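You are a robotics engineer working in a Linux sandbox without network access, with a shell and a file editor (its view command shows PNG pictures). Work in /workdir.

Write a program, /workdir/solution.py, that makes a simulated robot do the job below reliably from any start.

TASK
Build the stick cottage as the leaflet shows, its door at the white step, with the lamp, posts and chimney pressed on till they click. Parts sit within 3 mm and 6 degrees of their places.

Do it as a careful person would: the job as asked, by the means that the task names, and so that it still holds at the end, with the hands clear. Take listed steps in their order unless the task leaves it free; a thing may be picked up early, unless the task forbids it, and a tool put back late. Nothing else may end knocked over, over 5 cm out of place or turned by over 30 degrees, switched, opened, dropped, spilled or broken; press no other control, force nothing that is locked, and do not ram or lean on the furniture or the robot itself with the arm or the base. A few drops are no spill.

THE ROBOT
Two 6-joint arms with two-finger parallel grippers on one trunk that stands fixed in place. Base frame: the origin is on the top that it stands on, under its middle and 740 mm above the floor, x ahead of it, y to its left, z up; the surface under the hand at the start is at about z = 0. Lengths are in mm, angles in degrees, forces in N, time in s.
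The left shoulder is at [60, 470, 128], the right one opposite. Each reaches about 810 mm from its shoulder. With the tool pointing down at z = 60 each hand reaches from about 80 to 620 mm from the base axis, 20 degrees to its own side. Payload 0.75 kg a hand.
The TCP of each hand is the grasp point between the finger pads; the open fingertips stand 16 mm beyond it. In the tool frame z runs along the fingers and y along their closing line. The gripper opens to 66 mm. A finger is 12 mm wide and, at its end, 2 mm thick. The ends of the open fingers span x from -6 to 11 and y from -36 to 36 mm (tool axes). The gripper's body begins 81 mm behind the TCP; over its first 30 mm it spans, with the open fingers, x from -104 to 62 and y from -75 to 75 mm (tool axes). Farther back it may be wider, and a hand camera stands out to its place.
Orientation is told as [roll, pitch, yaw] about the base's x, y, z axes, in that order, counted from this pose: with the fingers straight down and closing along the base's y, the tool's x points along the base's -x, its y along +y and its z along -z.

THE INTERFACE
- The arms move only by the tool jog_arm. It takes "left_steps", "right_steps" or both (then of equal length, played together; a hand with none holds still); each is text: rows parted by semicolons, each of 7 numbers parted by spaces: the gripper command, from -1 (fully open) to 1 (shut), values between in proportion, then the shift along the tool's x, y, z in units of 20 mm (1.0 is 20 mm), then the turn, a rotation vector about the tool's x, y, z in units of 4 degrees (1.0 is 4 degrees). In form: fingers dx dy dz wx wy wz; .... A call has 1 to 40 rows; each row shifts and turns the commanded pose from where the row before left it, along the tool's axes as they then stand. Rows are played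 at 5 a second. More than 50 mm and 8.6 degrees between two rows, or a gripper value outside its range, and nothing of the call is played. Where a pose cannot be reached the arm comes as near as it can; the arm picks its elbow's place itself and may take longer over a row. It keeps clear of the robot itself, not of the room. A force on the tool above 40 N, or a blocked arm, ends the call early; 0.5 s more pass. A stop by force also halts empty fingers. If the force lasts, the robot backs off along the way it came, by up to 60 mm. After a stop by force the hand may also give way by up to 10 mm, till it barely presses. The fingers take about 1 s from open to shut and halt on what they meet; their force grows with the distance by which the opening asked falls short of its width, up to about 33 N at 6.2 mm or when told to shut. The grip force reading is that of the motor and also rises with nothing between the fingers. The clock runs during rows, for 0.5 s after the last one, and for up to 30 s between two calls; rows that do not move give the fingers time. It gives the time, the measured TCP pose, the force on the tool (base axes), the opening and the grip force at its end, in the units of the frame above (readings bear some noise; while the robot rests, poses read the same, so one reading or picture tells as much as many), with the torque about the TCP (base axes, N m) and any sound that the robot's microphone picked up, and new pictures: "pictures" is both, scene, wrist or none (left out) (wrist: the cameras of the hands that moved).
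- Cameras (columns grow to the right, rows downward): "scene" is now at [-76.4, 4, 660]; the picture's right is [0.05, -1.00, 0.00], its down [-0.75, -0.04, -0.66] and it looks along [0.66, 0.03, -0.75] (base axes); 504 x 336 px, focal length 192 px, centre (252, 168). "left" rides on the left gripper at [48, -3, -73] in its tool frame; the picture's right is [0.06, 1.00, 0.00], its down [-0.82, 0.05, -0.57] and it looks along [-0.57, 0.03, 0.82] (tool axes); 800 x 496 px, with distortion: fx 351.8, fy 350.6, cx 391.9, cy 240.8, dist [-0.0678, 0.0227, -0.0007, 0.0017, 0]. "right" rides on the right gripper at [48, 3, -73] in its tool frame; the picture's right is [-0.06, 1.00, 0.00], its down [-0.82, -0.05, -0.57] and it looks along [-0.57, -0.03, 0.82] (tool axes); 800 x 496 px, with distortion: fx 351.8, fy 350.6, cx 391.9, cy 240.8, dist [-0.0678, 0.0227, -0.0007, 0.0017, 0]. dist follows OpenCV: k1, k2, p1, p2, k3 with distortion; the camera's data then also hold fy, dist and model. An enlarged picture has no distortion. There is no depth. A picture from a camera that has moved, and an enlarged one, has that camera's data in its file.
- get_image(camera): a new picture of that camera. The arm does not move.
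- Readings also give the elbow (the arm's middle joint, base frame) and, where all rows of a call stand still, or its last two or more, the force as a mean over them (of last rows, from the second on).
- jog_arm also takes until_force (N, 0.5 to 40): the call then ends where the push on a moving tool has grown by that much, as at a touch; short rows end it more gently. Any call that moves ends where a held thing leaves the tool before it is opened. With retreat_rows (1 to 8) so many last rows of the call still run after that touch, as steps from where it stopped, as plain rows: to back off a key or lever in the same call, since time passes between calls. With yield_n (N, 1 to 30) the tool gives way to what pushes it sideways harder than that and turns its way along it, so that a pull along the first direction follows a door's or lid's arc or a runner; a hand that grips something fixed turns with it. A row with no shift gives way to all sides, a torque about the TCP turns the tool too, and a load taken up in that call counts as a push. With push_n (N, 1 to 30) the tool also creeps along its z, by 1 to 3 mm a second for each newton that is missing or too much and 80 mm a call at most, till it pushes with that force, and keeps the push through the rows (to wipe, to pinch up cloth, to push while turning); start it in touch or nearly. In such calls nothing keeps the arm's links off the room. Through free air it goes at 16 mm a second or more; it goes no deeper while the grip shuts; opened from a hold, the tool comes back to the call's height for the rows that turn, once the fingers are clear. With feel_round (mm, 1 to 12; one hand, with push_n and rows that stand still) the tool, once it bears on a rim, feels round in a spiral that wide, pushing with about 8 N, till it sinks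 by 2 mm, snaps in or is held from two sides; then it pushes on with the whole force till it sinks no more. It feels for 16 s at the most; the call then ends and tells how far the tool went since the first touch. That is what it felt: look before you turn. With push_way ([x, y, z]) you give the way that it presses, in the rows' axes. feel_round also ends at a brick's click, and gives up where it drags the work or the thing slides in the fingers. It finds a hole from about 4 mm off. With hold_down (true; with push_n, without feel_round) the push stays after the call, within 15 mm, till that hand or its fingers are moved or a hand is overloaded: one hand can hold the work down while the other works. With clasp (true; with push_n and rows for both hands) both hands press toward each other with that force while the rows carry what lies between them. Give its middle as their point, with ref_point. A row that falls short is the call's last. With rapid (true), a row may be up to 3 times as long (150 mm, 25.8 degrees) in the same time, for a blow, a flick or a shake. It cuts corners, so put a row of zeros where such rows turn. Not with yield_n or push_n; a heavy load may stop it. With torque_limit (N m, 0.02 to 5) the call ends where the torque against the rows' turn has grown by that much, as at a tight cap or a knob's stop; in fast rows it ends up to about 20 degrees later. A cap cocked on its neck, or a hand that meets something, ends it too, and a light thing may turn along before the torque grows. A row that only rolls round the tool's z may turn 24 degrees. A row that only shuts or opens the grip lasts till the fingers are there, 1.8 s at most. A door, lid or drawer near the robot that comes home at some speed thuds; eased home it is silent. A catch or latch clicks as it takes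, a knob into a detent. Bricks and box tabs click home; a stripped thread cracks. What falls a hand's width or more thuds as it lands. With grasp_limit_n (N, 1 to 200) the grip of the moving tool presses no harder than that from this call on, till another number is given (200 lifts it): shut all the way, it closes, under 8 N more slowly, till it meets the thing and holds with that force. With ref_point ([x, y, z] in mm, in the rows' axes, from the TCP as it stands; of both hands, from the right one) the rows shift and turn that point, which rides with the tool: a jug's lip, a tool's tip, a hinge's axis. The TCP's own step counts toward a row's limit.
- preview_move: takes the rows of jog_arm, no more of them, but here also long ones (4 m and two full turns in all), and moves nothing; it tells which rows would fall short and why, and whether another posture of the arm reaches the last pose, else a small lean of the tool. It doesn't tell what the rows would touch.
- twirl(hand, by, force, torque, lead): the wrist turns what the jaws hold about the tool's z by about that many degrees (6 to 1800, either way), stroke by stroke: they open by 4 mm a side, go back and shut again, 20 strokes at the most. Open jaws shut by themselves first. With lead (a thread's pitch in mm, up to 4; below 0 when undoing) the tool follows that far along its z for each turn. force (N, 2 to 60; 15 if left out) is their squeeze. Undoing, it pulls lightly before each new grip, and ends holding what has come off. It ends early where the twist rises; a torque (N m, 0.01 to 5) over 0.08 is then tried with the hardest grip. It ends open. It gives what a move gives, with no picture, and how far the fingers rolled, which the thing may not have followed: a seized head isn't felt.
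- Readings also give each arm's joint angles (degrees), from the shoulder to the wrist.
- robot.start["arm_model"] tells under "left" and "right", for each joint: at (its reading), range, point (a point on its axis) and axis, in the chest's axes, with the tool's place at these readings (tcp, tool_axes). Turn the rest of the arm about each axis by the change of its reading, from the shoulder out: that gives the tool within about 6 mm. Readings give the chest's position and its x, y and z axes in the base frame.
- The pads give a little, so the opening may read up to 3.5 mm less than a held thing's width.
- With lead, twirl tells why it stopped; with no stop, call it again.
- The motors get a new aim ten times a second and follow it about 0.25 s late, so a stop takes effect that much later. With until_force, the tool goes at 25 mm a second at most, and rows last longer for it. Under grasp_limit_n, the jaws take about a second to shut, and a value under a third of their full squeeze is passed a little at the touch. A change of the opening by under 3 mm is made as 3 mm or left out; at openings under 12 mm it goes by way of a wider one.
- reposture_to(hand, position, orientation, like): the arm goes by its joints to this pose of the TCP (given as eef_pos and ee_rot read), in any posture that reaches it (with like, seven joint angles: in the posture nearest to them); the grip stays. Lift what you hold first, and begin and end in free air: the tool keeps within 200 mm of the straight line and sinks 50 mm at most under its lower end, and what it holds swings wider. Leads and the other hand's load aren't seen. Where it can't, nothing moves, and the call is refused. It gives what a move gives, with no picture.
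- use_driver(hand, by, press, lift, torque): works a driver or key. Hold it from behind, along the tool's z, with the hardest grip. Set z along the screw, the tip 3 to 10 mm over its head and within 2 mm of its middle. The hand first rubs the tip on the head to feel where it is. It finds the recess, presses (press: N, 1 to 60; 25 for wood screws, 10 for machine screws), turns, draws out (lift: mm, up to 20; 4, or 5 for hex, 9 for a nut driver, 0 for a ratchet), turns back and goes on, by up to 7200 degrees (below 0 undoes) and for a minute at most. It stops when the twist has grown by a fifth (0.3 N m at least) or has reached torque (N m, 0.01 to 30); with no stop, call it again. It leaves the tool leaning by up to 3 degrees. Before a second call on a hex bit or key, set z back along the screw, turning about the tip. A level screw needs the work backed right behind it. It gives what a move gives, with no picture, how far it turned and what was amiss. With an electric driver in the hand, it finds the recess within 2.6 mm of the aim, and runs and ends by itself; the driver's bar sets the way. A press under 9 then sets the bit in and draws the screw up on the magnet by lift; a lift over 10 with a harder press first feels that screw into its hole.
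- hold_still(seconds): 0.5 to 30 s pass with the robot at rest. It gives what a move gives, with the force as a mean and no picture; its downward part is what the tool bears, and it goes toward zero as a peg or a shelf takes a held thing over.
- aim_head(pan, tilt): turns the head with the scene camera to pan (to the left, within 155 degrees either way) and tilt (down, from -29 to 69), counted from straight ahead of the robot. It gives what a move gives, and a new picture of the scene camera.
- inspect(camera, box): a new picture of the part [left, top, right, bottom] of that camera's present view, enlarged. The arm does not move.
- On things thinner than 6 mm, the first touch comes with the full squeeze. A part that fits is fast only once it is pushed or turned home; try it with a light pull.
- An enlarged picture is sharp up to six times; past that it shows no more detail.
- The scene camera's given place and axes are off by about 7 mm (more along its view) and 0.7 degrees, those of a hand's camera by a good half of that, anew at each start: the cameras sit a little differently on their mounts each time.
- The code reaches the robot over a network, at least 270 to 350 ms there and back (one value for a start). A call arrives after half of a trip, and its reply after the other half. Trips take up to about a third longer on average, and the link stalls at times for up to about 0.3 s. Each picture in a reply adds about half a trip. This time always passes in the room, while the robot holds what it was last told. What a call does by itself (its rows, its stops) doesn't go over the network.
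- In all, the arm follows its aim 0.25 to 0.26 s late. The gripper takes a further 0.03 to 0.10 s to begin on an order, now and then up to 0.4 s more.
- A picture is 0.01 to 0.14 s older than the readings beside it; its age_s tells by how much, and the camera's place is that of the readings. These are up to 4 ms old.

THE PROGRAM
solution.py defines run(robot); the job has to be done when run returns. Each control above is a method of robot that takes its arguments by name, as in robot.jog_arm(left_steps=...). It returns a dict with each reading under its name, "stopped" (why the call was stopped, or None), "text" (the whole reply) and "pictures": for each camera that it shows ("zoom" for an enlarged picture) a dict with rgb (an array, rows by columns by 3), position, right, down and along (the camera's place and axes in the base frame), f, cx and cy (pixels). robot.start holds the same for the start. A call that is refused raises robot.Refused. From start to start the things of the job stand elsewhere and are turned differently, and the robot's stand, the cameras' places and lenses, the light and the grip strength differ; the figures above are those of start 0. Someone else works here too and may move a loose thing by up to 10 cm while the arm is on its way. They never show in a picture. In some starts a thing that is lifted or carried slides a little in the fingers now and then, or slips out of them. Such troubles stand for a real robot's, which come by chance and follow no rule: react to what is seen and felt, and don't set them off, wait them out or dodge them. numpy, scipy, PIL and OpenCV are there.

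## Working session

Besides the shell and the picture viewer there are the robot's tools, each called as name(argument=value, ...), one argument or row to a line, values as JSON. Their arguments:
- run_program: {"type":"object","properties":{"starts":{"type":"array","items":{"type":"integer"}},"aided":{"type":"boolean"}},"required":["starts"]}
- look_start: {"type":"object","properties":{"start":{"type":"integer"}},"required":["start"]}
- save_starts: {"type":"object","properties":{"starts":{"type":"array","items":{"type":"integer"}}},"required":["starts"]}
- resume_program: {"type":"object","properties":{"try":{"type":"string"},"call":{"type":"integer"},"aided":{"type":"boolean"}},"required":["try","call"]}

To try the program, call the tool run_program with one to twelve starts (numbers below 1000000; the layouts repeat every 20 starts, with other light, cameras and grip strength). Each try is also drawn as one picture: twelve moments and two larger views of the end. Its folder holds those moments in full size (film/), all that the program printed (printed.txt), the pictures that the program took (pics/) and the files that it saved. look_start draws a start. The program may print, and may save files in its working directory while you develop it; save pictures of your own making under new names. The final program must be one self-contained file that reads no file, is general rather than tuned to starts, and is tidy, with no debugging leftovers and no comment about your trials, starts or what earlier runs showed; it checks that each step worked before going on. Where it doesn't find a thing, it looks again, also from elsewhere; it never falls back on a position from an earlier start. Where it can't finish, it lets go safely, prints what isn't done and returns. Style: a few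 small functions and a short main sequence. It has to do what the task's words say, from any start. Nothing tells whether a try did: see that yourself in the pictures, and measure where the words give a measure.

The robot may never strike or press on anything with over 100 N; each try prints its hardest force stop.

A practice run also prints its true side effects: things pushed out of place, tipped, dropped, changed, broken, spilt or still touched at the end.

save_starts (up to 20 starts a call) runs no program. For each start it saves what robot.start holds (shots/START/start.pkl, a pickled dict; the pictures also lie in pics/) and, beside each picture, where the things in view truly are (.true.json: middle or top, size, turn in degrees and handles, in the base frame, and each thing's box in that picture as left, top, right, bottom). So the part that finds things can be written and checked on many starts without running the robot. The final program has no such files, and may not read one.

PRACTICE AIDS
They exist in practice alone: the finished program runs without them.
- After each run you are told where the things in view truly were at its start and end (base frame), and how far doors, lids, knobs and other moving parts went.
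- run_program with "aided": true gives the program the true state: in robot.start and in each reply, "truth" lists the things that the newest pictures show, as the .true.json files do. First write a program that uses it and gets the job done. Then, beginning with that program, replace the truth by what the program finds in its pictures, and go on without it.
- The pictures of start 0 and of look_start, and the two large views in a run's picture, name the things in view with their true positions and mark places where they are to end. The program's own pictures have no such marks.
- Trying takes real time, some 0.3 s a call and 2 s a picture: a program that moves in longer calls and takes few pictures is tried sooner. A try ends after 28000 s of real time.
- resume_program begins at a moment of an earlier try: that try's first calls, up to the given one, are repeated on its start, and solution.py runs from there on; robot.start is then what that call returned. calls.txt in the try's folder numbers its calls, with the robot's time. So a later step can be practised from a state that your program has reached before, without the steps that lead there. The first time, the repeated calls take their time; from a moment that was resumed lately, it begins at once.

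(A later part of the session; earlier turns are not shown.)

run_program(
  starts=[3,15],
  aided=true,
)

```text
start 3: the program ran to its end; ended at 127 s after 61 calls; force stops 0; side effects: none; picture: runs/022_start3/film.png
truly, at the start (base frame, mm): cottage plot middle [364.0, -70.0, 29.0], turned -90.0 degrees; plain wall middle [426.0, 235.0, 54.0], turned 0.0 degrees; window wall middle [309.0, 175.0, 54.0], turned 0.0 degrees; window wall middle [426.0, -385.0, 54.0], turned 0.0 degrees; door wall middle [309.0, -385.0, 54.0], turned 0.0 degrees; cottage roof middle [409.0, -265.0, 50.0], turned -90.0 degrees; battery puck lamp middle [274.0, -220.0, 32.0], turned -90.0 degrees; grooved post middle [319.0, 55.0, 59.0], turned -90.0 degrees; grooved post middle [409.0, 55.0, 59.0], turned -90.0 degrees; grooved post middle [319.0, 110.0, 59.0], turned -90.0 degrees; grooved post middle [409.0, 110.0, 59.0], turned -90.0 degrees; chimney stack middle [274.0, -305.0, 34.0], turned -90.0 degrees; blue craft board middle [364.0, -70.0, 16.0], turned -90.0 degrees; stick cottage leaflet middle [643.0, -95.0, 133.0], turned -88.0 degrees
truly, at the end (base frame, mm): cottage plot middle [364.0, -70.0, 29.0], turned -90.0 degrees; plain wall middle [426.0, 235.0, 54.0], turned 0.0 degrees; window wall middle [309.0, 175.0, 54.0], turned 0.0 degrees; window wall middle [426.0, -385.0, 54.0], turned 0.0 degrees; door wall middle [309.0, -385.0, 54.0], turned 0.0 degrees; cottage roof middle [409.0, -265.0, 50.0], turned -90.0 degrees; battery puck lamp middle [274.0, -220.0, 32.0], turned -90.0 degrees; grooved post middle [319.0, 55.0, 59.0], turned -90.0 degrees; grooved post middle [409.0, 55.0, 59.0], turned -90.0 degrees; grooved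 post middle [319.0, 110.0, 59.0], turned -90.0 degrees; grooved post middle [409.0, 110.0, 59.0], turned -90.0 degrees; chimney stack middle [274.0, -305.0, 34.0], turned -90.0 degrees; blue craft board middle [364.0, -70.0, 16.0], turned -90.0 degrees; stick cottage leaflet middle [643.0, -95.0, 133.0], turned -88.0 degrees
scene True [-1.01 -1.49  7.58  0.01 -0.08  0.14]
===== lamp lean 0 t 16.9
  seen [-0.15  0.3  -0.24  0.1  -0.4   0.25] 0.6 0.077
  seen [ 0.13 -0.12 -0.36  0.11 -0.61 -0.02] 0.5 0.134
  LOST lamp it is not where it was
  truth [('battery puck lamp', [274.0, -220.0, 32.0], -90.0, 0)]
  find [(array([ -89.69, -150.41,    0.19]), np.float64(0.54)), (array([ -89.64, -150.42,   14.9 ]), np.float64(0.54))]
===== lamp lean 0 t 42.3
  seen [-0.27  0.8  -0.05  0.06 -0.3  -0.2 ] 0.55 0.077
  seen [-0.01 -0.11 -0.36 -0.03 -0.34 -0.01] 0.5 0.133
  LOST lamp it is not where it was
  truth [('battery puck lamp', [274.0, -220.0, 32.0], -90.0, 0)]
  find [(array([ -89.56, -150.57,    0.02]), np.float64(0.52)), (array([ -89.48, -150.49,   15.08]), np.float64(0.52))]
===== lamp lean 0 t 69.4
  seen [-0.46  1.05 -0.08  0.08 -0.21  0.33] 0.53 0.069
  seen [ 0.21 -0.12 -0.32 -0.02 -0.31 -0.07] 0.49 0.145
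  LOST lamp it is not where it was
  truth [('battery puck lamp', [274.0, -220.0, 32.0], -90.0, 0)]
  find [(array([ -89.41, -150.62,    0.19]), np.float64(0.53)), (array([ -89.38, -150.53,   15.29]), np.float64(0.52))]
===== lamp lean 0 t 96.4
  seen [-0.35  1.02  0.06  0.04 -0.11 -0.12] 0.55 0.072
  seen [-0.13 -0.06 -0.3  -0.04 -0.22  0.01] 0.51 0.132
  LOST lamp it is not where it was
  truth [('battery puck lamp', [274.0, -220.0, 32.0], -90.0, 0)]
  find [(array([ -89.52, -150.36,    0.25]), np.float64(0.51)), (array([ -89.45, -150.35,   15.26]), np.float64(0.51))]
Stopped at the lamp: it could not be put in place. Not built in: lamp, back right post, front right post, back left post, front left post, plain wall, left window wall, right window wall, door wall, roof, chimney

start 15: the program ran to its end; ended at 282 s after 141 calls; force stops 0; side effects: ct post1 is still touched; picture: runs/022_start15/film.png
truly, at the start (base frame, mm): cottage plot middle [214.0, -20.0, 29.0], turned -90.0 degrees; plain wall middle [276.0, 285.0, 54.0], turned 0.0 degrees; window wall middle [159.0, 225.0, 54.0], turned 0.0 degrees; window wall middle [276.0, -335.0, 54.0], turned 0.0 degrees; door wall middle [159.0, -335.0, 54.0], turned 0.0 degrees; cottage roof middle [259.0, -215.0, 50.0], turned -90.0 degrees; battery puck lamp middle [124.0, -170.0, 32.0], turned -90.0 degrees; grooved post middle [169.0, 105.0, 59.0], turned -90.0 degrees; grooved post middle [259.0, 105.0, 59.0], turned -90.0 degrees; grooved post middle [169.0, 160.0, 59.0], turned -90.0 degrees; grooved post middle [259.0, 160.0, 59.0], turned -90.0 degrees; chimney stack middle [124.0, -255.0, 34.0], turned -90.0 degrees; blue craft board middle [214.0, -20.0, 16.0], turned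 -90.0 degrees; stick cottage leaflet middle [490.0, -65.0, 133.0], turned -92.0 degrees
truly, at the end (base frame, mm): cottage plot middle [170.0, 305.0, 63.0], turned -83.0 degrees; plain wall middle [277.0, 282.0, 54.0], turned 0.0 degrees; window wall middle [159.0, 222.0, 54.0], turned 0.0 degrees; window wall middle [276.0, -335.0, 54.0], turned 0.0 degrees; door wall middle [159.0, -335.0, 54.0], turned 0.0 degrees; cottage roof middle [259.0, -215.0, 50.0], turned -90.0 degrees; battery puck lamp middle [162.0, 306.0, 79.0], turned -83.0 degrees; grooved post middle [169.0, 105.0, 59.0], turned -90.0 degrees; grooved post middle [199.0, 269.0, 119.0], turned -82.0 degrees; grooved post middle [169.0, 160.0, 59.0], turned -90.0 degrees; grooved post middle [259.0, 160.0, 59.0], turned -90.0 degrees; chimney stack middle [124.0, -255.0, 34.0], turned -90.0 degrees; blue craft board middle [214.0, -20.0, 16.0], turned -90.0 degrees; stick cottage leaflet middle [490.0, -65.0, 133.0], turned -92.0 degrees
   by sight   [-4.51  0.86 -0.99 -0.35  0.33  0.73]
   by reading [ 0.96  0.72 -0.58 -0.14  0.16  0.85]
     plot [-11.27   0.35   3.76] 0.35 [-0.45  0.41  0.02] [ 0.03 -0.21  0.46] [ 0.33 -1.29  0.92]
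     held change [ 0.08 -0.05  0.01 -0.08 -0.06  0.22] 0.62 [0.03 0.22 0.29] [-0.04 -0.09  0.15] [-0.65 -0.23 -0.31]
   by sight   [-4.99  0.7  -0.56 -0.04  0.21  0.44]
   by reading [ 0.72 -0.6   1.41 -0.34  0.09  0.35]
     plot [-11.09  -0.95   6.18] 0.25 [ 0.76 -0.34 -0.23] [-1.33 -0.08 -0.72] [-0.12  0.25  0.07]
     held change [ 0.01 -0.13  0.25 -0.27 -0.01  0.32] 0.62 [0.04 0.3  0.32] [-0.12 -0.51  0.42] [-0.62 -0.4  -0.3 ]
   by sight   [ 2.57  0.23  1.12 -0.08  0.13  2.47]
   by reading [-0.51  0.76 -0.11  0.03  0.48  0.8 ]
     plot [-14.39  -0.29   5.02] 0.3 [0.5  0.72 0.34] [ 0.12 -0.26  0.51] [-0.32 -1.35  1.02]
     held change [ 0.08  0.15 -0.2   0.26 -0.05  0.25] 0.59 [0.03 0.13 0.18] [-0.03 -0.08  0.19] [-0.66 -0.37 -0.28]
   by sight   [-4.74  0.22  0.04 -0.23  0.5  -0.63]
   by reading [-0.71  0.27  0.05 -0.26  0.61 -0.76]
     plot [-18.85  -0.39   5.01] 0.29 [0.22 0.62 0.38] [ 0.24 -0.46  0.75] [-0.45 -1.72  1.29]
     held change [-0.09 -0.11 -0.08 -0.11  0.04 -0.34] 0.6 [0.06 0.14 0.25] [-0.03  0.03 -0.02] [-0.71 -0.49 -0.32]
   by sight   [-5.02  0.3   0.21 -0.15  0.56 -0.42]
   by reading [ 0.07  0.56 -0.97  0.28  0.23 -0.46]
     plot [-24.43  -1.07   5.88] 0.34 [-0.1   0.1   0.05] [0.01 0.09 0.21] [ 0.71 -1.45  0.41]
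     held change [-0.02 -0.03 -0.12  0.11  0.   -0.36] 0.6 [0.05 0.07 0.19] [ 0.28  1.65 -0.84] [-0.59 -0.12 -0.29]
   by sight   [-4.89  0.7  -0.85  0.18  0.22  0.77]
   by reading [ 0.09  0.28 -0.13  0.03  0.51  0.8 ]
     plot [-29.38  -0.54   5.42] 0.33 [-0.52  0.42  0.06] [ 0.04 -0.34  0.6 ] [ 0.21 -1.44  0.83]
     held change [ 0.09 -2.53  1.04 -2.47 -0.04  0.01] 0.6 [ 0.05 -0.39 -0.21] [ 0.11  0.99 -0.47] [-1.    0.5  -0.51]
   by sight   [-5.46  2.89 -1.21  2.48  0.78  0.35]
   by reading [ 0.99 -0.85  0.75  0.45  0.72  0.37]
     plot [-27.92  -0.65   6.5 ] 0.26 [ 0.04 -0.33 -0.32] [ 0.34 -0.06  1.56] [1.92 1.67 1.44]
     held change [ 0.04  2.43 -0.56  2.11 -0.02  0.5 ] 0.62 [0.01 0.14 0.18] [-0.09 -0.69  0.46] [-0.99 -0.75 -0.36]
   by sight   [ 3.39 -2.51  1.27 -1.65  0.53  0.91]
Stopped at the back right post: the hand does not settle over its seat. Not built in: back right post, front right post, back left post, front left post, plain wall, left window wall, right window wall, door wall, roof, chimney
```

```bash
cd /workdir/runs/022_start15; cut -c1-220 printed.txt | head -90; ls | head -50
```

```text
scene True [  2.31 -10.01   1.98  -0.81  -0.21  -0.34]
===== lamp lean 0 t 18.0
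  seen [-0.03  0.29 -0.21  0.08 -0.69 -0.11] 0.49 0.063
  seen [ 0.3  -0.17 -0.47  0.02 -0.38  0.07] 0.51 0.11
  at grasp [ 1.87  1.09 -0.46 -0.13  0.44  0.19]
  held [ 2.44 -0.02  0.82  0.2  -1.01  0.06] 0.51 w 38.6
   by reading [ 0.49 -0.09  1.17  0.14  0.06  0.6 ]
     plot [-0.33  0.22  0.14] 0.76 [ 0.19 -0.16 -0.12] [-0.11  0.53 -0.06] [ 0.16 -0.31 -0.15]
     held change [-0.22  0.05  0.65  0.73  0.04  0.15] 0.51 [ 0.13  0.02 -0.53] [-0.03 -0.48 -0.16] [ 0. -0.  0.]
   by sight   [ 0.15  0.15  0.48 -0.57  0.05  0.58]
   by reading [-0.64 -1.01 -1.01 -0.74  0.05  0.21]
   by reading [-0.22 -0.48 -0.75 -0.84  0.25  0.29]
     plot [-0.08  0.28  0.23] 0.75 [ 0.16 -0.23 -0.19] [ 0.09  0.61 -0.17] [-0.07 -0.34 -0.23]
     held change [ 0.13  0.04 -0.27  0.38 -0.03  0.15] 0.5 [ 0.04  0.04 -0.35] [ 0.18 -0.4  -0.05] [ 0.  0. -0.]
   by sight   [-0.15 -0.46 -0.48 -1.21  0.29  0.25]
   by reading [-0.03  0.6   1.13 -0.13 -0.05  0.45]
     plot [-0.15  0.32  0.26] 0.73 [-0.12 -0.22 -0.26] [ 0.1   0.57 -0.14] [-0.01 -0.37 -0.25]
     held change [ 0.04  0.04  0.18  0.04 -0.42  0.04] 0.47 [ 0.08  0.02 -0.58] [ 0.22 -0.65 -0.17] [-0.  0. -0.]
   by sight   [-0.35  0.65  0.84 -0.17  0.41  0.44]
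  in [ 0.64  0.65  0.86  0.38 -0.49 -0.46] [0.8, -0.5, 5.4]
  press 7 [ 0.72  0.78  0.36  0.48 -0.49 -0.46] [1.2, 2.5, 10.9]
      !! 75.5 None ['heard: snap'] w 38.6
  press 15 [ 0.57  0.17 -0.51  0.38 -0.59 -0.54] [0.0, 0.5, 17.1]
     plot [0.06 0.41 0.26] 0.66 [-0.05 -0.3  -0.26] [ 0.14  1.   -0.11] [-0.07 -0.31 -0.25]
  FINAL lamp [ 0.29 -0.5  -1.67 -0.82 -0.25  0.29] 0.43
===== back right post lean 10 t 92.0
  seen [ 0.   -0.46 -0.22 -0.38  0.1  -0.07] 0.77 0.037
  seen [ 0.18 -0.64 -0.32 -0.02 -0.11  0.04] 0.66 0.038
  at grasp [ 0.51 -0.52  1.59  0.35 -0.03  0.18]
  held [ 1.74 -1.24  3.21 -0.9  -1.59  1.06] 0.72 w 15.2
   by reading [ 1.53 -1.88  2.2  -0.8  -0.7  -0.6 ]
     plot [-0.05 -0.12  0.1 ] 0.55 [ 0.32  0.12 -0.14] [ 0.   -1.25 -0.21] [-0.33  0.2  -0.15]
     held change [-0.61  0.37 -0.57  0.17  0.54 -1.83] 0.74 [0.01 0.13 0.62] [ 0.07  0.82 -0.49] [ 0.58 -0.02  0.28]
   by sight   [ 1.94 -2.87  2.95 -0.96 -1.23  1.07]
   by reading [ 0.25  2.06 -0.38 -0.49 -0.23  1.2 ]
   by reading [ 0.29  0.19 -2.4  -0.23  0.09  0.12]
     plot [-0.14 -0.2   0.17] 0.58 [ 0.52  0.24 -0.29] [ 0.   -1.05 -0.27] [-0.3   0.25 -0.22]
     held change [-0.3  -0.01  0.06 -0.21  0.26 -0.2 ] 0.73 [ 0.01 -0.24 -0.24] [ 0.12  1.24 -0.69] [0.44 0.01 0.06]
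   by sight   [ 0.59  0.15 -2.39 -0.02 -0.18  0.37]
  in [-0.1  -2.96  7.2  -0.79 -0.03 -0.89] [2.6, -4.7, 12.5]
  press 7 [-0.4  -2.62  6.52 -0.59 -0.02 -1.09] [-2.8, 7.1, 13.5]
  AGAIN
   by reading [-1.07 -0.78  4.35 -0.05  0.13 -0.21]
     plot [-0.06 -0.39  0.01] 0.57 [ 0.54  0.28 -0.27] [-0.02 -1.01 -0.28] [-0.28  0.23 -0.23]
     held change [-0.72  1.19  0.36  1.76  0.69 -0.65] 0.68 [0.04 0.14 0.24] [-0.02  0.33 -0.41] [ 0.42 -0.03  0.09]
   by sight   [-0.33 -2.15  3.97 -1.78 -0.58  0.3 ]
   by reading [ 0.12  0.05  2.19 -0.58 -0.62  0.3 ]
     plot [-0.13 -0.48  0.02] 0.58 [ 0.54  0.22 -0.28] [ 0.01 -1.01 -0.29] [-0.44  0.28 -0.23]
     held change [-0.04 -0.29 -0.35 -0.77  0.02 -0.03] 0.72 [ 0.03 -0.06  0.07] [ 0.03  0.75 -0.44] [0.59 0.01 0.17]
   by sight   [ 0.09  0.25  2.64  0.2  -0.65  0.32]
  in [-0.22 -1.4   6.33 -0.4   0.45 -0.76] [2.7, -4.2, 11.2]
  press 7 [-0.21 -1.56  6.02 -0.61  0.45 -0.96] [-0.1, 2.8, 12.6]
      !! 167.3 None ['heard: snap'] w 15.2
  AGAIN
   by reading [-1.32  1.59 -2.86  0.34  0.16 -0.13]
     plot [4.19 0.39 0.32] 0.29 [-0.05  0.26  0.28] [2.72 1.53 1.54] [-0.33 -0.91  0.74]
     held change [-0.07 -0.29 -0.12 -0.3   0.06 -0.07] 0.62 [ 0.02 -0.34 -0.09] [ 0.07  0.62 -0.36] [-0.71  0.21 -0.53]
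   by sight   [ 3.36  2.89 -2.79  0.64  0.09  0.23]
   by reading [ 0.99 -2.42  0.76  0.37 -0.13  0.16]
   by reading [-0.88  2.41 -0.86  0.74  0.38  0.17]
   by reading [-0.05  0.34 -1.54  1.15  0.2   0.08]
     plot [-1.45  1.9   0.87] 0.36 [ 0.07  0.19 -0.07] [ 0.05 -0.07  0.49] [-0.08 -0.71  0.41]
     held change [ 0.13  1.32 -0.81  1.54 -0.11  0.32] 0.63 [0.03 0.14 0.22] [ 0.17  1.15 -0.62] [-0.56 -0.12 -0.24]
   by sight   [-5.42  0.95 -0.55 -0.41  0.31  0.33]
   by reading [ 0.46  0.37  1.23 -0.62  0.21  0.34]
     plot [-0.76  0.07  3.16] 0.25 [ 1.66  3.69 -1.95] [-1.89 -0.08 -0.54] [-0.16  0.16  0.21]
     held change [-0.02 -0.18  0.48 -0.52 -0.    0.19] 0.64 [0.05 0.22 0.28] [-0.07 -0.24  0.21] [-0.65 -0.27 -0.27]
   by sight   [ 2.89  0.55  0.75 -0.11  0.22  2.43]
   by reading [-0.34 -0.52  1.56 -0.24  0.14  0.65]
     plot [ 0.84 -1.36  4.79] 0.26 [ 1.57 -1.31 -1.21] [-2.74 -0.29 -0.51] [-0.05  0.91  0.21]
     held change [ 0.32 -0.13  0.03 -0.17 -0.15  1.43] 0.59 [-0.01  0.31  0.27] [-0.14 -0.68  0.52] [-0.81 -0.13 -0.47]
   by sight   [ 2.09 -0.37  1.48 -0.07  0.3   0.83]
   by reading [ 0.36 -0.12  1.09 -0.18  0.49  0.79]
     plot [ 2.49 -1.34  5.18] 0.27 [ 1.07 -0.18 -0.28] [-2.31 -0.36 -0.49] [ 0.02  0.46 -0.08]
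     held change [-0.01 -0.   -0.12  0.14 -0.02 -0.29] 0.58 [0.  0.3 0.3] [-0.09 -0.45  0.39] [-0.85 -0.13 -0.46]
   by sight   [ 2.28  0.27  1.2  -0.33  0.5   1.48]
   by reading [ 0.39  0.44  0.23 -0.27  0.53  0.28]
     plot [-1.14 -0.49  4.02] 0.29 [-0.    1.59 -0.31] [0.09 0.28 0.02] [-0.54 -1.63  2.  ]
     held change [-0.34 -0.04  0.07 -0.15  0.18 -1.44] 0.59 [0.06 0.26 0.33] [-0.07 -0.04  0.13] [-0.6  -0.3  -0.29]
   by sight   [-3.8   0.33  0.11 -0.11  0.37  0.58]
   by reading [-0.09  0.1  -1.2  -0.21  0.27  0.6 ]
     plot [-5.49  0.39  3.92] 0.36 [3.43 1.31 1.01] [ 0.03 -0.03  0.46] [ 0.31 -1.25  0.9 ]
     held change [ 0.08  0.01 -0.13  0.13 -0.07 -0.22] 0.58 [0.04 0.2  0.26] [ 0.    0.22 -0.03] [-0.63 -0.31 -0.34]
   by sight   [-4.51  0.86 -0.99 -0.35  0.33  0.73]
   by reading [ 0.96  0.72 -0.58 -0.14  0.16  0.85]
     plot [-11.27   0.35   3.76] 0.35 [-0.45  0.41  0.02] [ 0.03 -0.21  0.46] [ 0.33 -1.29  0.92]
     held change [ 0.08 -0.05  0.01 -0.08 -0.06  0.22] 0.62 [0.03 0.22 0.29] [-0.04 -0.09  0.15] [-0.65 -0.23 -0.31]
   by sight   [-4.99  0.7  -0.56 -0.04  0.21  0.44]
   by reading [ 0.72 -0.6   1.41 -0.34  0.09  0.35]
     plot [-11.09  -0.95   6.18] 0.25 [ 0.76 -0.34 -0.23] [-1.33 -0.08 -0.72] [-0.12  0.25  0.07]
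calls.txt
d001_lamp.pkl
d006_back_right_post.pkl
film
film.png
k002_lamp.jpg
k003_lamp.jpg
k004_lamp.jpg
k005_lamp_final.jpg
k007_back_right_post.jpg
k008_back_right_post.jpg
k009_back_right_post.jpg
k010_back_right_post.jpg
k011_back_right_post.jpg
k012_back_right_post.jpg
k013_back_right_post.jpg
k014_back_right_post.jpg
k015_back_right_post.jpg
k016_back_right_post.jpg
k017_back_right_post.jpg
k018_back_right_post.jpg
k019_back_right_post.jpg
k020_back_right_post.jpg
k021_back_right_post.jpg
k022_back_right_post.jpg
k023_back_right_post.jpg
k024_back_right_post.jpg
log.pkl
pics
printed.txt
solution.py
```

View /workdir/runs/022_start15/film.png

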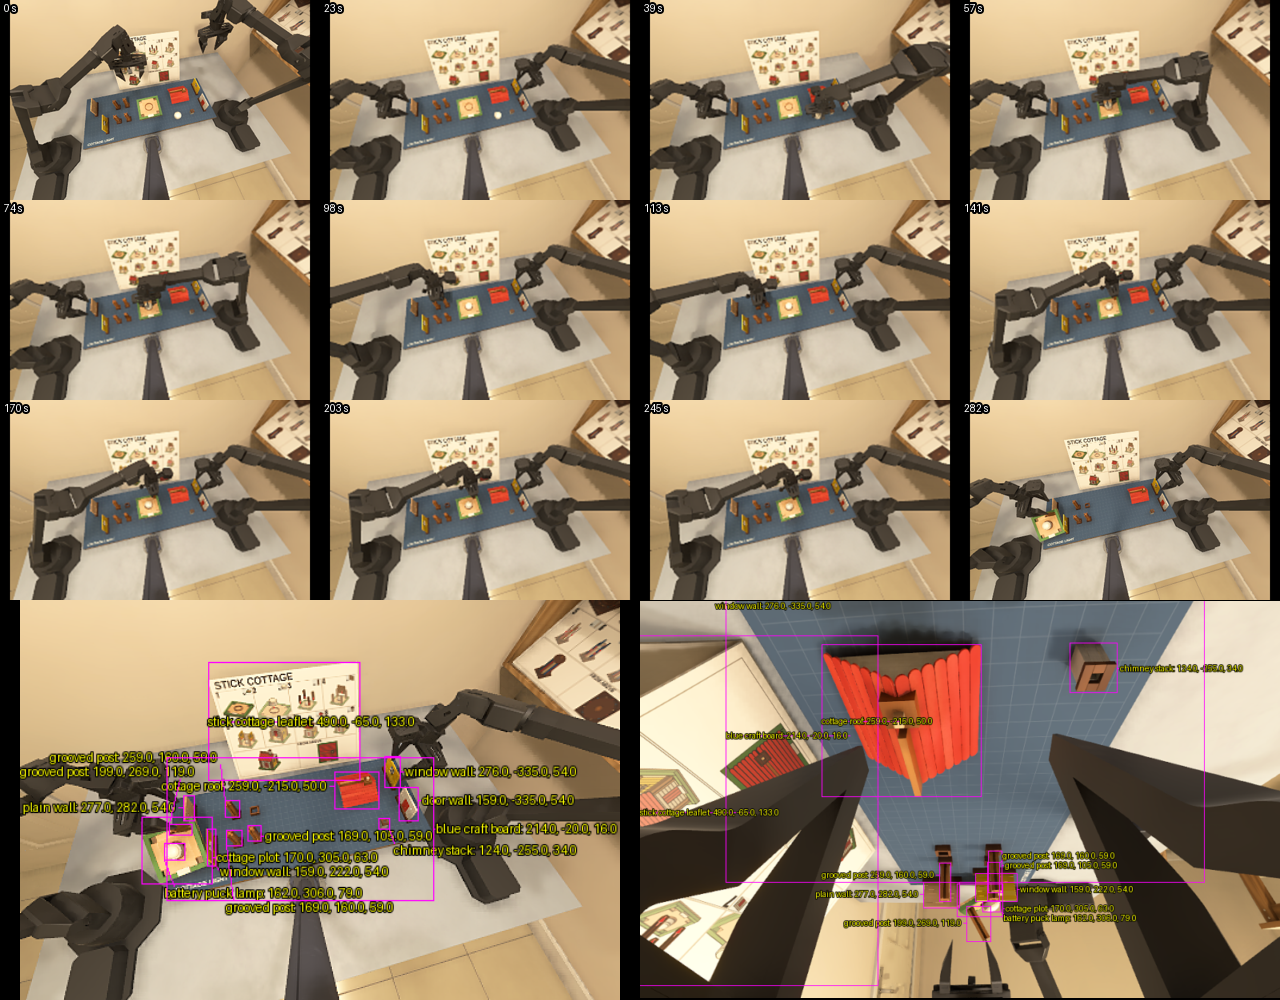

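```bash
cd /workdir/runs; ls -d 0*; grep -E "=====|in \[|press|!!|by sight|FINAL|  in " 017_start5/printed.txt | cut -c1-170 | head -70; sed -n '/^def lower/,/^def put/p' 017_start5/solution.py
```

```text
002_start1
003_start0
004_start0
005_start0
006_start0
006_start1
006_start5
007_start5
008_start5
009_start5
010_start5
011_start5
012_start5
013_start5
014_start5
015_start19
015_start3
015_start5
016_start5
017_start3
017_start5
018_start5
021_start15
021_start19
021_start3
021_start4
022_start15
022_start3
===== lamp lean 0 t 14.2
   by sight   [-1.57 -1.97 -0.29 -0.22 -0.06  0.67]
   by sight   [-0.28 -0.12  0.15 -0.01 -0.24  0.75]
  in [ 0.59 -0.39  0.34  0.01  0.12 -0.72] [-0.6, 1.4, 3.6] None
  press 6 [ 0.71 -0.34 -0.04  0.11  0.12 -0.73] [-0.8, -1.1, 8.8] None 
  press 20 [ 0.41 -0.44 -0.84  0.11  0.12 -0.74] [-1.2, -2.1, 19.5] None SNAP
  FINAL lamp [ 0.08 -0.08  2.4   0.08 -2.35  0.42] 0.41
===== back right post lean 10 t 7.6
   by sight   [-2.21  2.55  2.14  1.05 -0.06 -2.35]
   by sight   [ 0.52 -0.42 -2.85  0.02 -0.12 -0.32]
   by sight   [ 0.   -0.24 -1.17 -0.35 -0.15 -0.11]
  in [ 1.31 -0.39  2.66 -0.15 -0.26  0.3 ] [6.8, -13.4, 3.1] None
  press 6 [ 0.79  0.97  2.77  0.15 -0.16  0.29] [2.9, -5.6, 4.4] None 
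  press 20 [ 0.68  1.19  1.37  0.15 -0.16  0.28] [4.9, -10.0, 17.4] None SNAP
  FINAL back right post [-0.02 -0.33  0.6  -0.42 -0.16 -1.16] 0.66
===== front right post lean 0 t 133.6
   by sight   [-1.16 -0.29  7.75 -0.62  0.25  0.78]
   by sight   [-0.13  1.05  0.93 -0.33 -0.09 -0.34]
  in [ 0.35 -1.09  5.68 -0.35 -0.16  0.19] [4.7, -13.2, 4.5] None
  press 6 [-0.82  2.63  2.77  0.34 -0.01  0.27] [-4.8, 13.1, -2.3] None 
  press 20 [-0.03  3.24 -2.12  0.64 -0.09  0.25] [1.3, -6.9, 15.9] None SNAP
  FINAL front right post [ 0.66 -0.18  0.5  -0.27  0.21  1.68] 0.64
===== back left post lean 0 t 210.4
   by sight   [-1.71  0.04  1.07  0.3  -0.15 -0.64]
   by sight   [-0.12 -0.22  1.    0.39  0.01 -0.48]
  in [ 0.44  0.18  0.31 -0.4  -0.01  0.54] [1.1, -0.1, 2.9] None
  press 6 [ 0.21  0.61 -0.59 -0.3   0.09  0.53] [1.7, -3.5, 7.6] None 
  press 20 [ 0.23  0.18 -1.88 -0.5  -0.01  0.43] [-1.5, 0.8, 17.9] None SNAP
  FINAL back left post [ 0.87  0.23 -1.44  0.01 -0.47  0.41] 0.69
===== front left post lean 0 t 262.6
   by sight   [-2.37  1.11 -0.17 -0.05  0.07 -1.89]
   by sight   [-0.29 -0.5   1.76 -0.42 -0.07  1.37]
   by sight   [ 0.06 -0.24  0.83  0.07  0.1   0.85]
  in [ 0.85  0.14 -0.21  0.03 -0.09 -0.79] [-0.7, -0.5, 2.6] None
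  press 6 [ 0.76  0.22 -1.8  -0.07 -0.19 -0.8 ] [1.2, -3.6, 9.9] None 
  press 20 [ 0.73  0.35 -3.    0.02 -0.09 -0.8 ] [0.6, -3.2, 22.3] None SNAP
  FINAL front left post [-0.18  0.95 -0.69 -0.09  0.13  4.91] 0.69
===== plain wall lean 10 t 340.6
   by sight   [-2.9   1.64 -1.02  0.97  1.46 -0.7 ]
   by sight   [ 0.41 -0.12 -0.3   0.18 -0.03 -0.22]
  in [-1.42  0.18 51.14 -0.19 -0.21  0.4 ] [-5.0, 10.0, -2.4] None
  in by sight [-0.28 -0.12 50.52 -1.38 -0.32 -0.15]
  press 4 [ 1.5   0.52  0.21  0.19  0.14 -0.08] [1.6, -0.7, 7.8] None 
  FINAL plain wall [ 0.26  0.13 -0.2   0.12 -0.33 -0.4 ] 0.57
===== left window wall lean 0 t 399.4
   by sight   [-1.48  1.91  0.11 -0.63  0.26 -0.23]
   by sight   [ 0.25 -0.22  0.67 -0.22  0.47 -0.06]
  in [-1.13  1.58 52.06  0.43 -0.35  0.15] [-4.8, 7.4, -1.9] None
  in by sight [-0.29  1.06 52.63  0.46 -0.13  0.35]
  press 4 [ 1.01 -1.31  0.38 -0.14 -0.14  0.18] [1.8, -3.5, 11.1] None 
  FINAL left window wall [-1.25 -0.02  0.53 -0.03  0.06 -0.25] 0.89
===== right window wall lean 0 t 73.9
   by sight   [-3.02 -3.72 -2.83 -1.15  1.11  0.64]
   by sight   [-0.    0.54 -0.55  0.08  0.22 -0.26]
  in [-1.03 -1.09 51.97 -0.07 -0.13  0.63] [-3.5, -7.2, -1.6] None
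  in by sight [-0.39  0.12 52.13  0.06 -0.43  0.26]
  press 4 [ 0.75  1.    1.14  0.41 -0.31 -0.02] [0.4, 3.6, 10.9] None 
  FINAL right window wall [-0.68  1.05  0.85  0.25 -0.29 -0.29] 0.94
===== door wall lean 0 t 554.1
   by sight   [-4.2  -0.32 -0.78 -0.24  1.04  0.83]
   by sight   [-0.24 -0.58 -0.73 -1.05  0.1  -0.42]
   by sight   [0.23 0.13 0.92 0.62 0.13 0.13]
  in [-1.11  0.42 52.88 -0.5   0.34  0.01] [-2.5, -8.6, -3.0] None
  in by sight [-1.55  0.36 51.42 -0.51  0.12 -0.22]
  press 4 [ 1.58  0.53 -1.2   0.3  -0.24 -0.08] [-1.2, -5.2, 4.5] None 
  FINAL door wall [-0.25 -1.04 -1.95 -1.7   0.74  0.17] 0.93
===== roof lean 0 t 624.1
   by sight   [-2.23  0.85 -0.62  1.21  0.17 -0.29]
   by sight   [-0.72 -0.78 -4.47 -1.35  1.51 -0.39]
   by sight   [ 0.67 -0.18  0.28  0.33 -0.35  0.16]
```

View /workdir/runs/022_start15/k008_back_right_post.jpg

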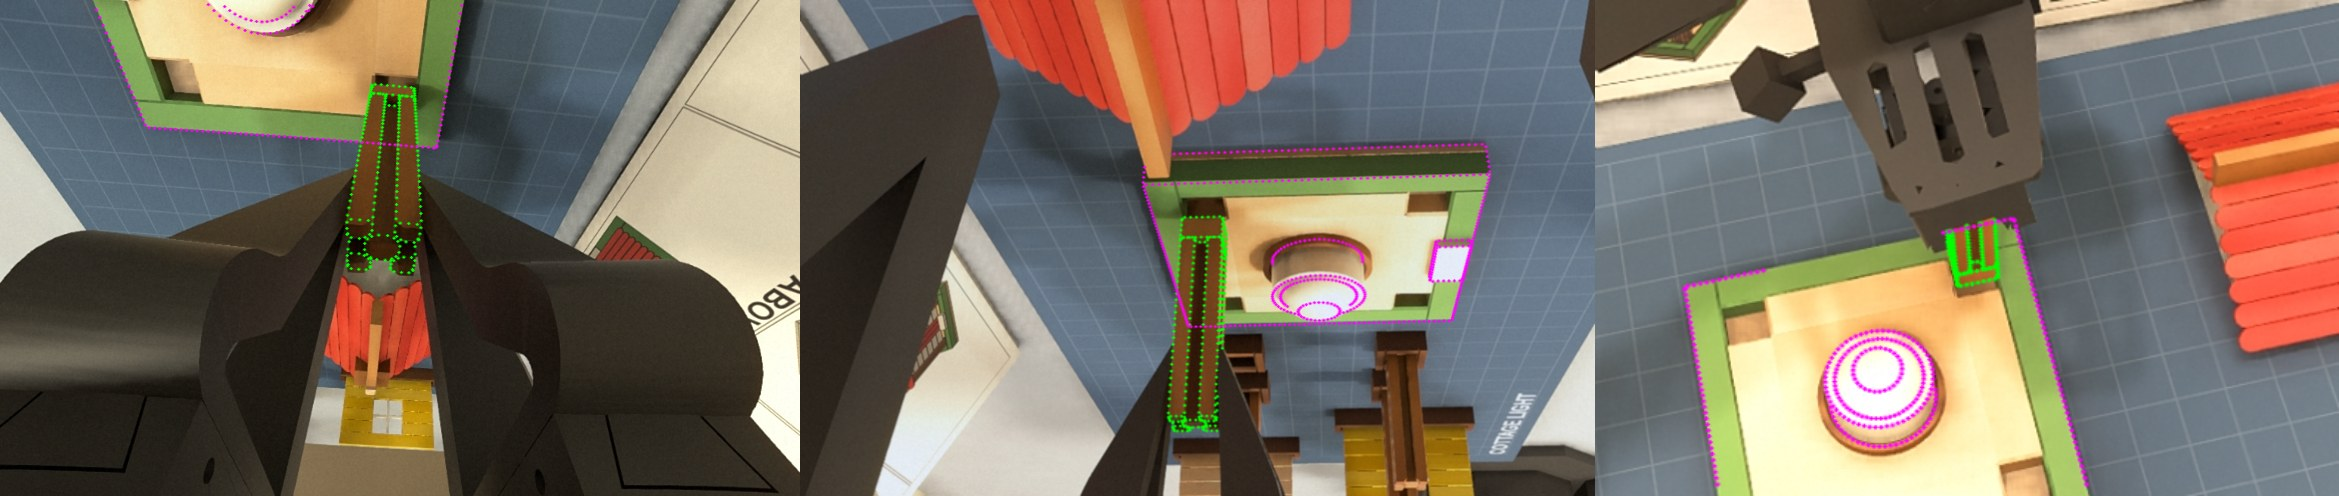

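```bash
cd /workdir/runs; grep -l "feel_round" */solution.py; grep -l "push_n" */solution.py; ls 022_start15/pics | head -60; sed -n 30,75p 022_start15/calls.txt | cut -c1-200
```

```text
010_start5/solution.py
010_start5/solution.py
011_start5/solution.py
000_left.json
000_left.png
000_right.json
000_right.png
000_scene.json
000_scene.png
001_left.json
001_left.png
002_right.json
002_right.png
006_left.json
006_left.png
010_right.json
010_right.png
011_zoom.json
011_zoom.png
016_right.json
016_right.png
020_right.json
020_right.png
023_right.json
023_right.png
028_right.json
028_right.png
029_zoom.json
029_zoom.png
031_zoom.json
031_zoom.png
035_right.json
035_right.png
036_zoom.json
036_zoom.png
038_zoom.json
038_zoom.png
041_right.json
041_right.png
042_zoom.json
042_zoom.png
043_zoom.json
043_zoom.png
052_right.json
052_right.png
053_zoom.json
053_zoom.png
054_zoom.json
054_zoom.png
058_right.json
058_right.png
062_left.json
062_left.png
067_left.json
067_left.png
069_left.json
069_left.png
075_left.json
075_left.png
076_zoom.json
076_zoom.png
077_zoom.json
077_zoom.png
30 67.7 s get_image
31 68.3 s inspect
32 68.9 s inspect
33 71.6 s jog_arm
34 73.5 s jog_arm
35 75.5 s jog_arm
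36 78.1 s jog_arm
37 79.8 s jog_arm
38 82.3 s jog_arm
39 82.7 s get_image
40 83.4 s inspect
41 84.1 s inspect
42 90.3 s jog_arm
43 92.0 s jog_arm
44 92.5 s get_image
45 95.0 s jog_arm
46 98.2 s jog_arm
47 98.6 s get_image
48 103.4 s jog_arm
49 107.5 s jog_arm
50 110.1 s jog_arm
51 110.5 s get_image
52 113.1 s jog_arm
53 113.5 s get_image
54 115.9 s jog_arm
55 119.7 s jog_arm
56 123.8 s jog_arm
57 124.2 s get_image
58 124.9 s inspect
59 125.4 s inspect
60 130.9 s jog_arm
61 135.0 s jog_arm
62 135.4 s get_image
63 136.1 s inspect
64 136.8 s inspect
65 140.8 s jog_arm
66 142.7 s jog_arm
67 144.6 s jog_arm
68 146.7 s jog_arm
69 150.8 s jog_arm
70 151.4 s get_image
71 152.1 s inspect
72 152.7 s inspect
73 158.0 s jog_arm
74 158.4 s get_image
75 159.1 s inspect
```

```bash
cd /workdir/runs; grep -n -B8 -A12 "feel_round" 010_start5/solution.py | cut -c1-200; cat 010_start5/printed.txt | cut -c1-260 | tail -40
```

```text
502-            print(' hover',v.found,step(goal,P0),step(goal,P1),step(goal,P),round(s1,2),round(s2,2)); held=inv(L.pose)@P
503-            if it==0: snap(f'hover{k}',overlay(v,[(POST,P),(PLOT,at(z=19))],others())); snap(f'hoverz{k}',overlay(z,[(POST,P),(PLOT,at(z=19))],others()))
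504-            e=step(goal,P)
505-            if norm(e[:2])<.8 and abs(e[3:]).max()<1: break
506-            L.go(at(z=15)@goal@inv(held))
507-        L.go(at(z=2)@goal@inv(held),pace=3); state('down',L); print('  by reading',step(goal,L.pose@held))
508-        v=L.look(); P,s=fit(POST,L.pose@held,[1,1,1,1.5,1.5,1.5],[v],others()+[(PLOT,at(z=19))],at(z=64)); print('  seen',step(goal,P))
509-        if k%2==0: L.play([np.zeros(6)]*8,push_n=24)
510:        else: L.play([np.zeros(6)]*8,push_n=24,feel_round=4)
511-        state('pushed',L); print('  by reading',step(goal,L.pose@held))
512-        v=L.look(); P,s=fit(POST,L.pose@held,[1,1,1,1.5,1.5,1.5],[v],others()+[(PLOT,at(z=19))],at(z=64)); print('  seen',step(goal,P))
513-        L.grip(36); state('open',L); L.go(at(z=45)@L.pose); v=L.look(); P,s=fit(POST,goal,[1,1,2,1.5,1.5,1.5],[v],others()+[(PLOT,at(z=19))]); print('  final',step(goal,P),s)
514-    L.go(at(0,200,200)@DOWN)
[251.  -13.4   0.    0.    0.    0. ]
True [-12.2   4.1  -1.4   0.1  -1.3  -3. ] [ 40.5  -6.6 -89.2 -28.  -26.8  83.4]
True [-18.   14.1   2.1   4.   -0.2  -3.4] [ 43.    3.7 -86.7 -27.1 -28.3  90. ]
scene True [-4.3  0.8  6.7  0.2  0.3 -0.4] (336, 504, 3) 598.5
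grip t=9.1 [  0.2 200.4 202.7] rot [-0.7 -0.3  0.2] F [3.9, -5.7, 1.9] w 40.1 g 0.1 elbow 93  left joints allow a turn about the tool's z of: [230.0, -110.0]
40 [ 0.  -0.1 -0.  -0.  -0.   0. ] 0.5277777777777778
grip t=11.6 [ -1.3 203.5 203.8] rot [-0.3 -0.3 -0. ] F [1.1, 0.3, -1.5] w 16.0 g 0.1 elbow 93  left joints allow a turn about the tool's z of: [230.0, -110.0]
16 [ 0.5 -0.1 -1.1 -0.  -0.   0. ] 0.4777777777777778
grip t=13.9 [ -0.3 202.5 204.1] rot [-0.7 -0.4  0.1] F [3.6, -5.1, 1.9] w 0.0 g 25.8 elbow 93  left joints allow a turn about the tool's z of: [230.0, -110.0]
0 [-0.9 -0.5  1.  -0.  -0.  -0. ] 0.37222222222222223
above t=18.7 [ 42.6 123.8 117.6] rot [ 0.1  0.  -0.6] F [-3.7, 6.4, -1.1] w 36.0 g 0.1 elbow 83  left joints allow a turn about the tool's z of: [230.0, -110.0]
post [ 45.1 125.   19.   -0.   -0.4  -0.3] 0.8426966292134831
at grasp [-0.7 -0.2 -0.3  0.2 -0.1  0. ] True
closed t=25.1 [ 44.5 124.9  74.8] rot [-0.2 -0.3 -0.4] F [-1.2, 0.9, 3.3] w 15.0 g 33.1 elbow 89  left joints allow a turn about the tool's z of: [230.0, -110.0]
post [ 45.4 125.   19.    0.   -0.8  -0.2] 0.7382198952879581 held [ 0.6  0.2  0.4  0.2 -0.5  0.1]
lifted t=27.8 [ 44.6 126.  110. ] rot [ 0.1 -0.1 -0.3] F [0.3, -0.1, -4.3] w 15.0 g 33.5 elbow 84  left joints allow a turn about the tool's z of: [230.0, -110.0]
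Traceback (most recent call last):
  File "solution.py", line 497, in run
    L.go(at(z=32)@goal@inv(held)); L.go(at(z=15)@goal@inv(held),pace=10)
    ~~~~^^^^^^^^^^^^^^^^^^^^^^^^^
  File "solution.py", line 423, in go
    raise Trouble(f"the {self.name} arm does not reach that far")
<run_path>.Trouble: the left arm does not reach that far
```

```bash
cd /workdir/runs/022_start15; ls pics | grep png | sed -n 30,50p | tr '\n' ' '; cat > /tmp/c1.py <<'E'
import cv2,numpy as np
a=cv2.imread('/workdir/runs/022_start15/pics/076_zoom.png'); b=cv2.imread('/workdir/runs/022_start15/pics/077_zoom.png'); c=cv2.imread('/workdir/runs/022_start15/pics/075_left.png')
print(a.shape,b.shape)
f=lambda i,x,y,r:cv2.resize(i[y-r:y+r,x-r:x+r],(600,600),interpolation=cv2.INTER_CUBIC)
g=lambda i:(255*(i/255.)**0.7).astype(np.uint8)
cv2.imwrite('/tmp/c1.png',np.hstack([g(f(c,390,90,60)),g(f(c,175,80,60)),g(f(b,130,330,70)),g(f(a,630,200,60))]))
E
cd /workdir; ./py /tmp/c1.py
```

```text
077_zoom.png 081_left.png 082_zoom.png 083_zoom.png 091_left.png 092_zoom.png 093_zoom.png 095_left.png 096_zoom.png 098_zoom.png 105_left.png 106_zoom.png 107_zoom.png 112_left.png 113_zoom.png 114_zoom.png 117_left.png 118_zoom.png 119_zoom.png 122_left.png 123_zoom.png (499, 800, 3) (336, 504, 3)
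```

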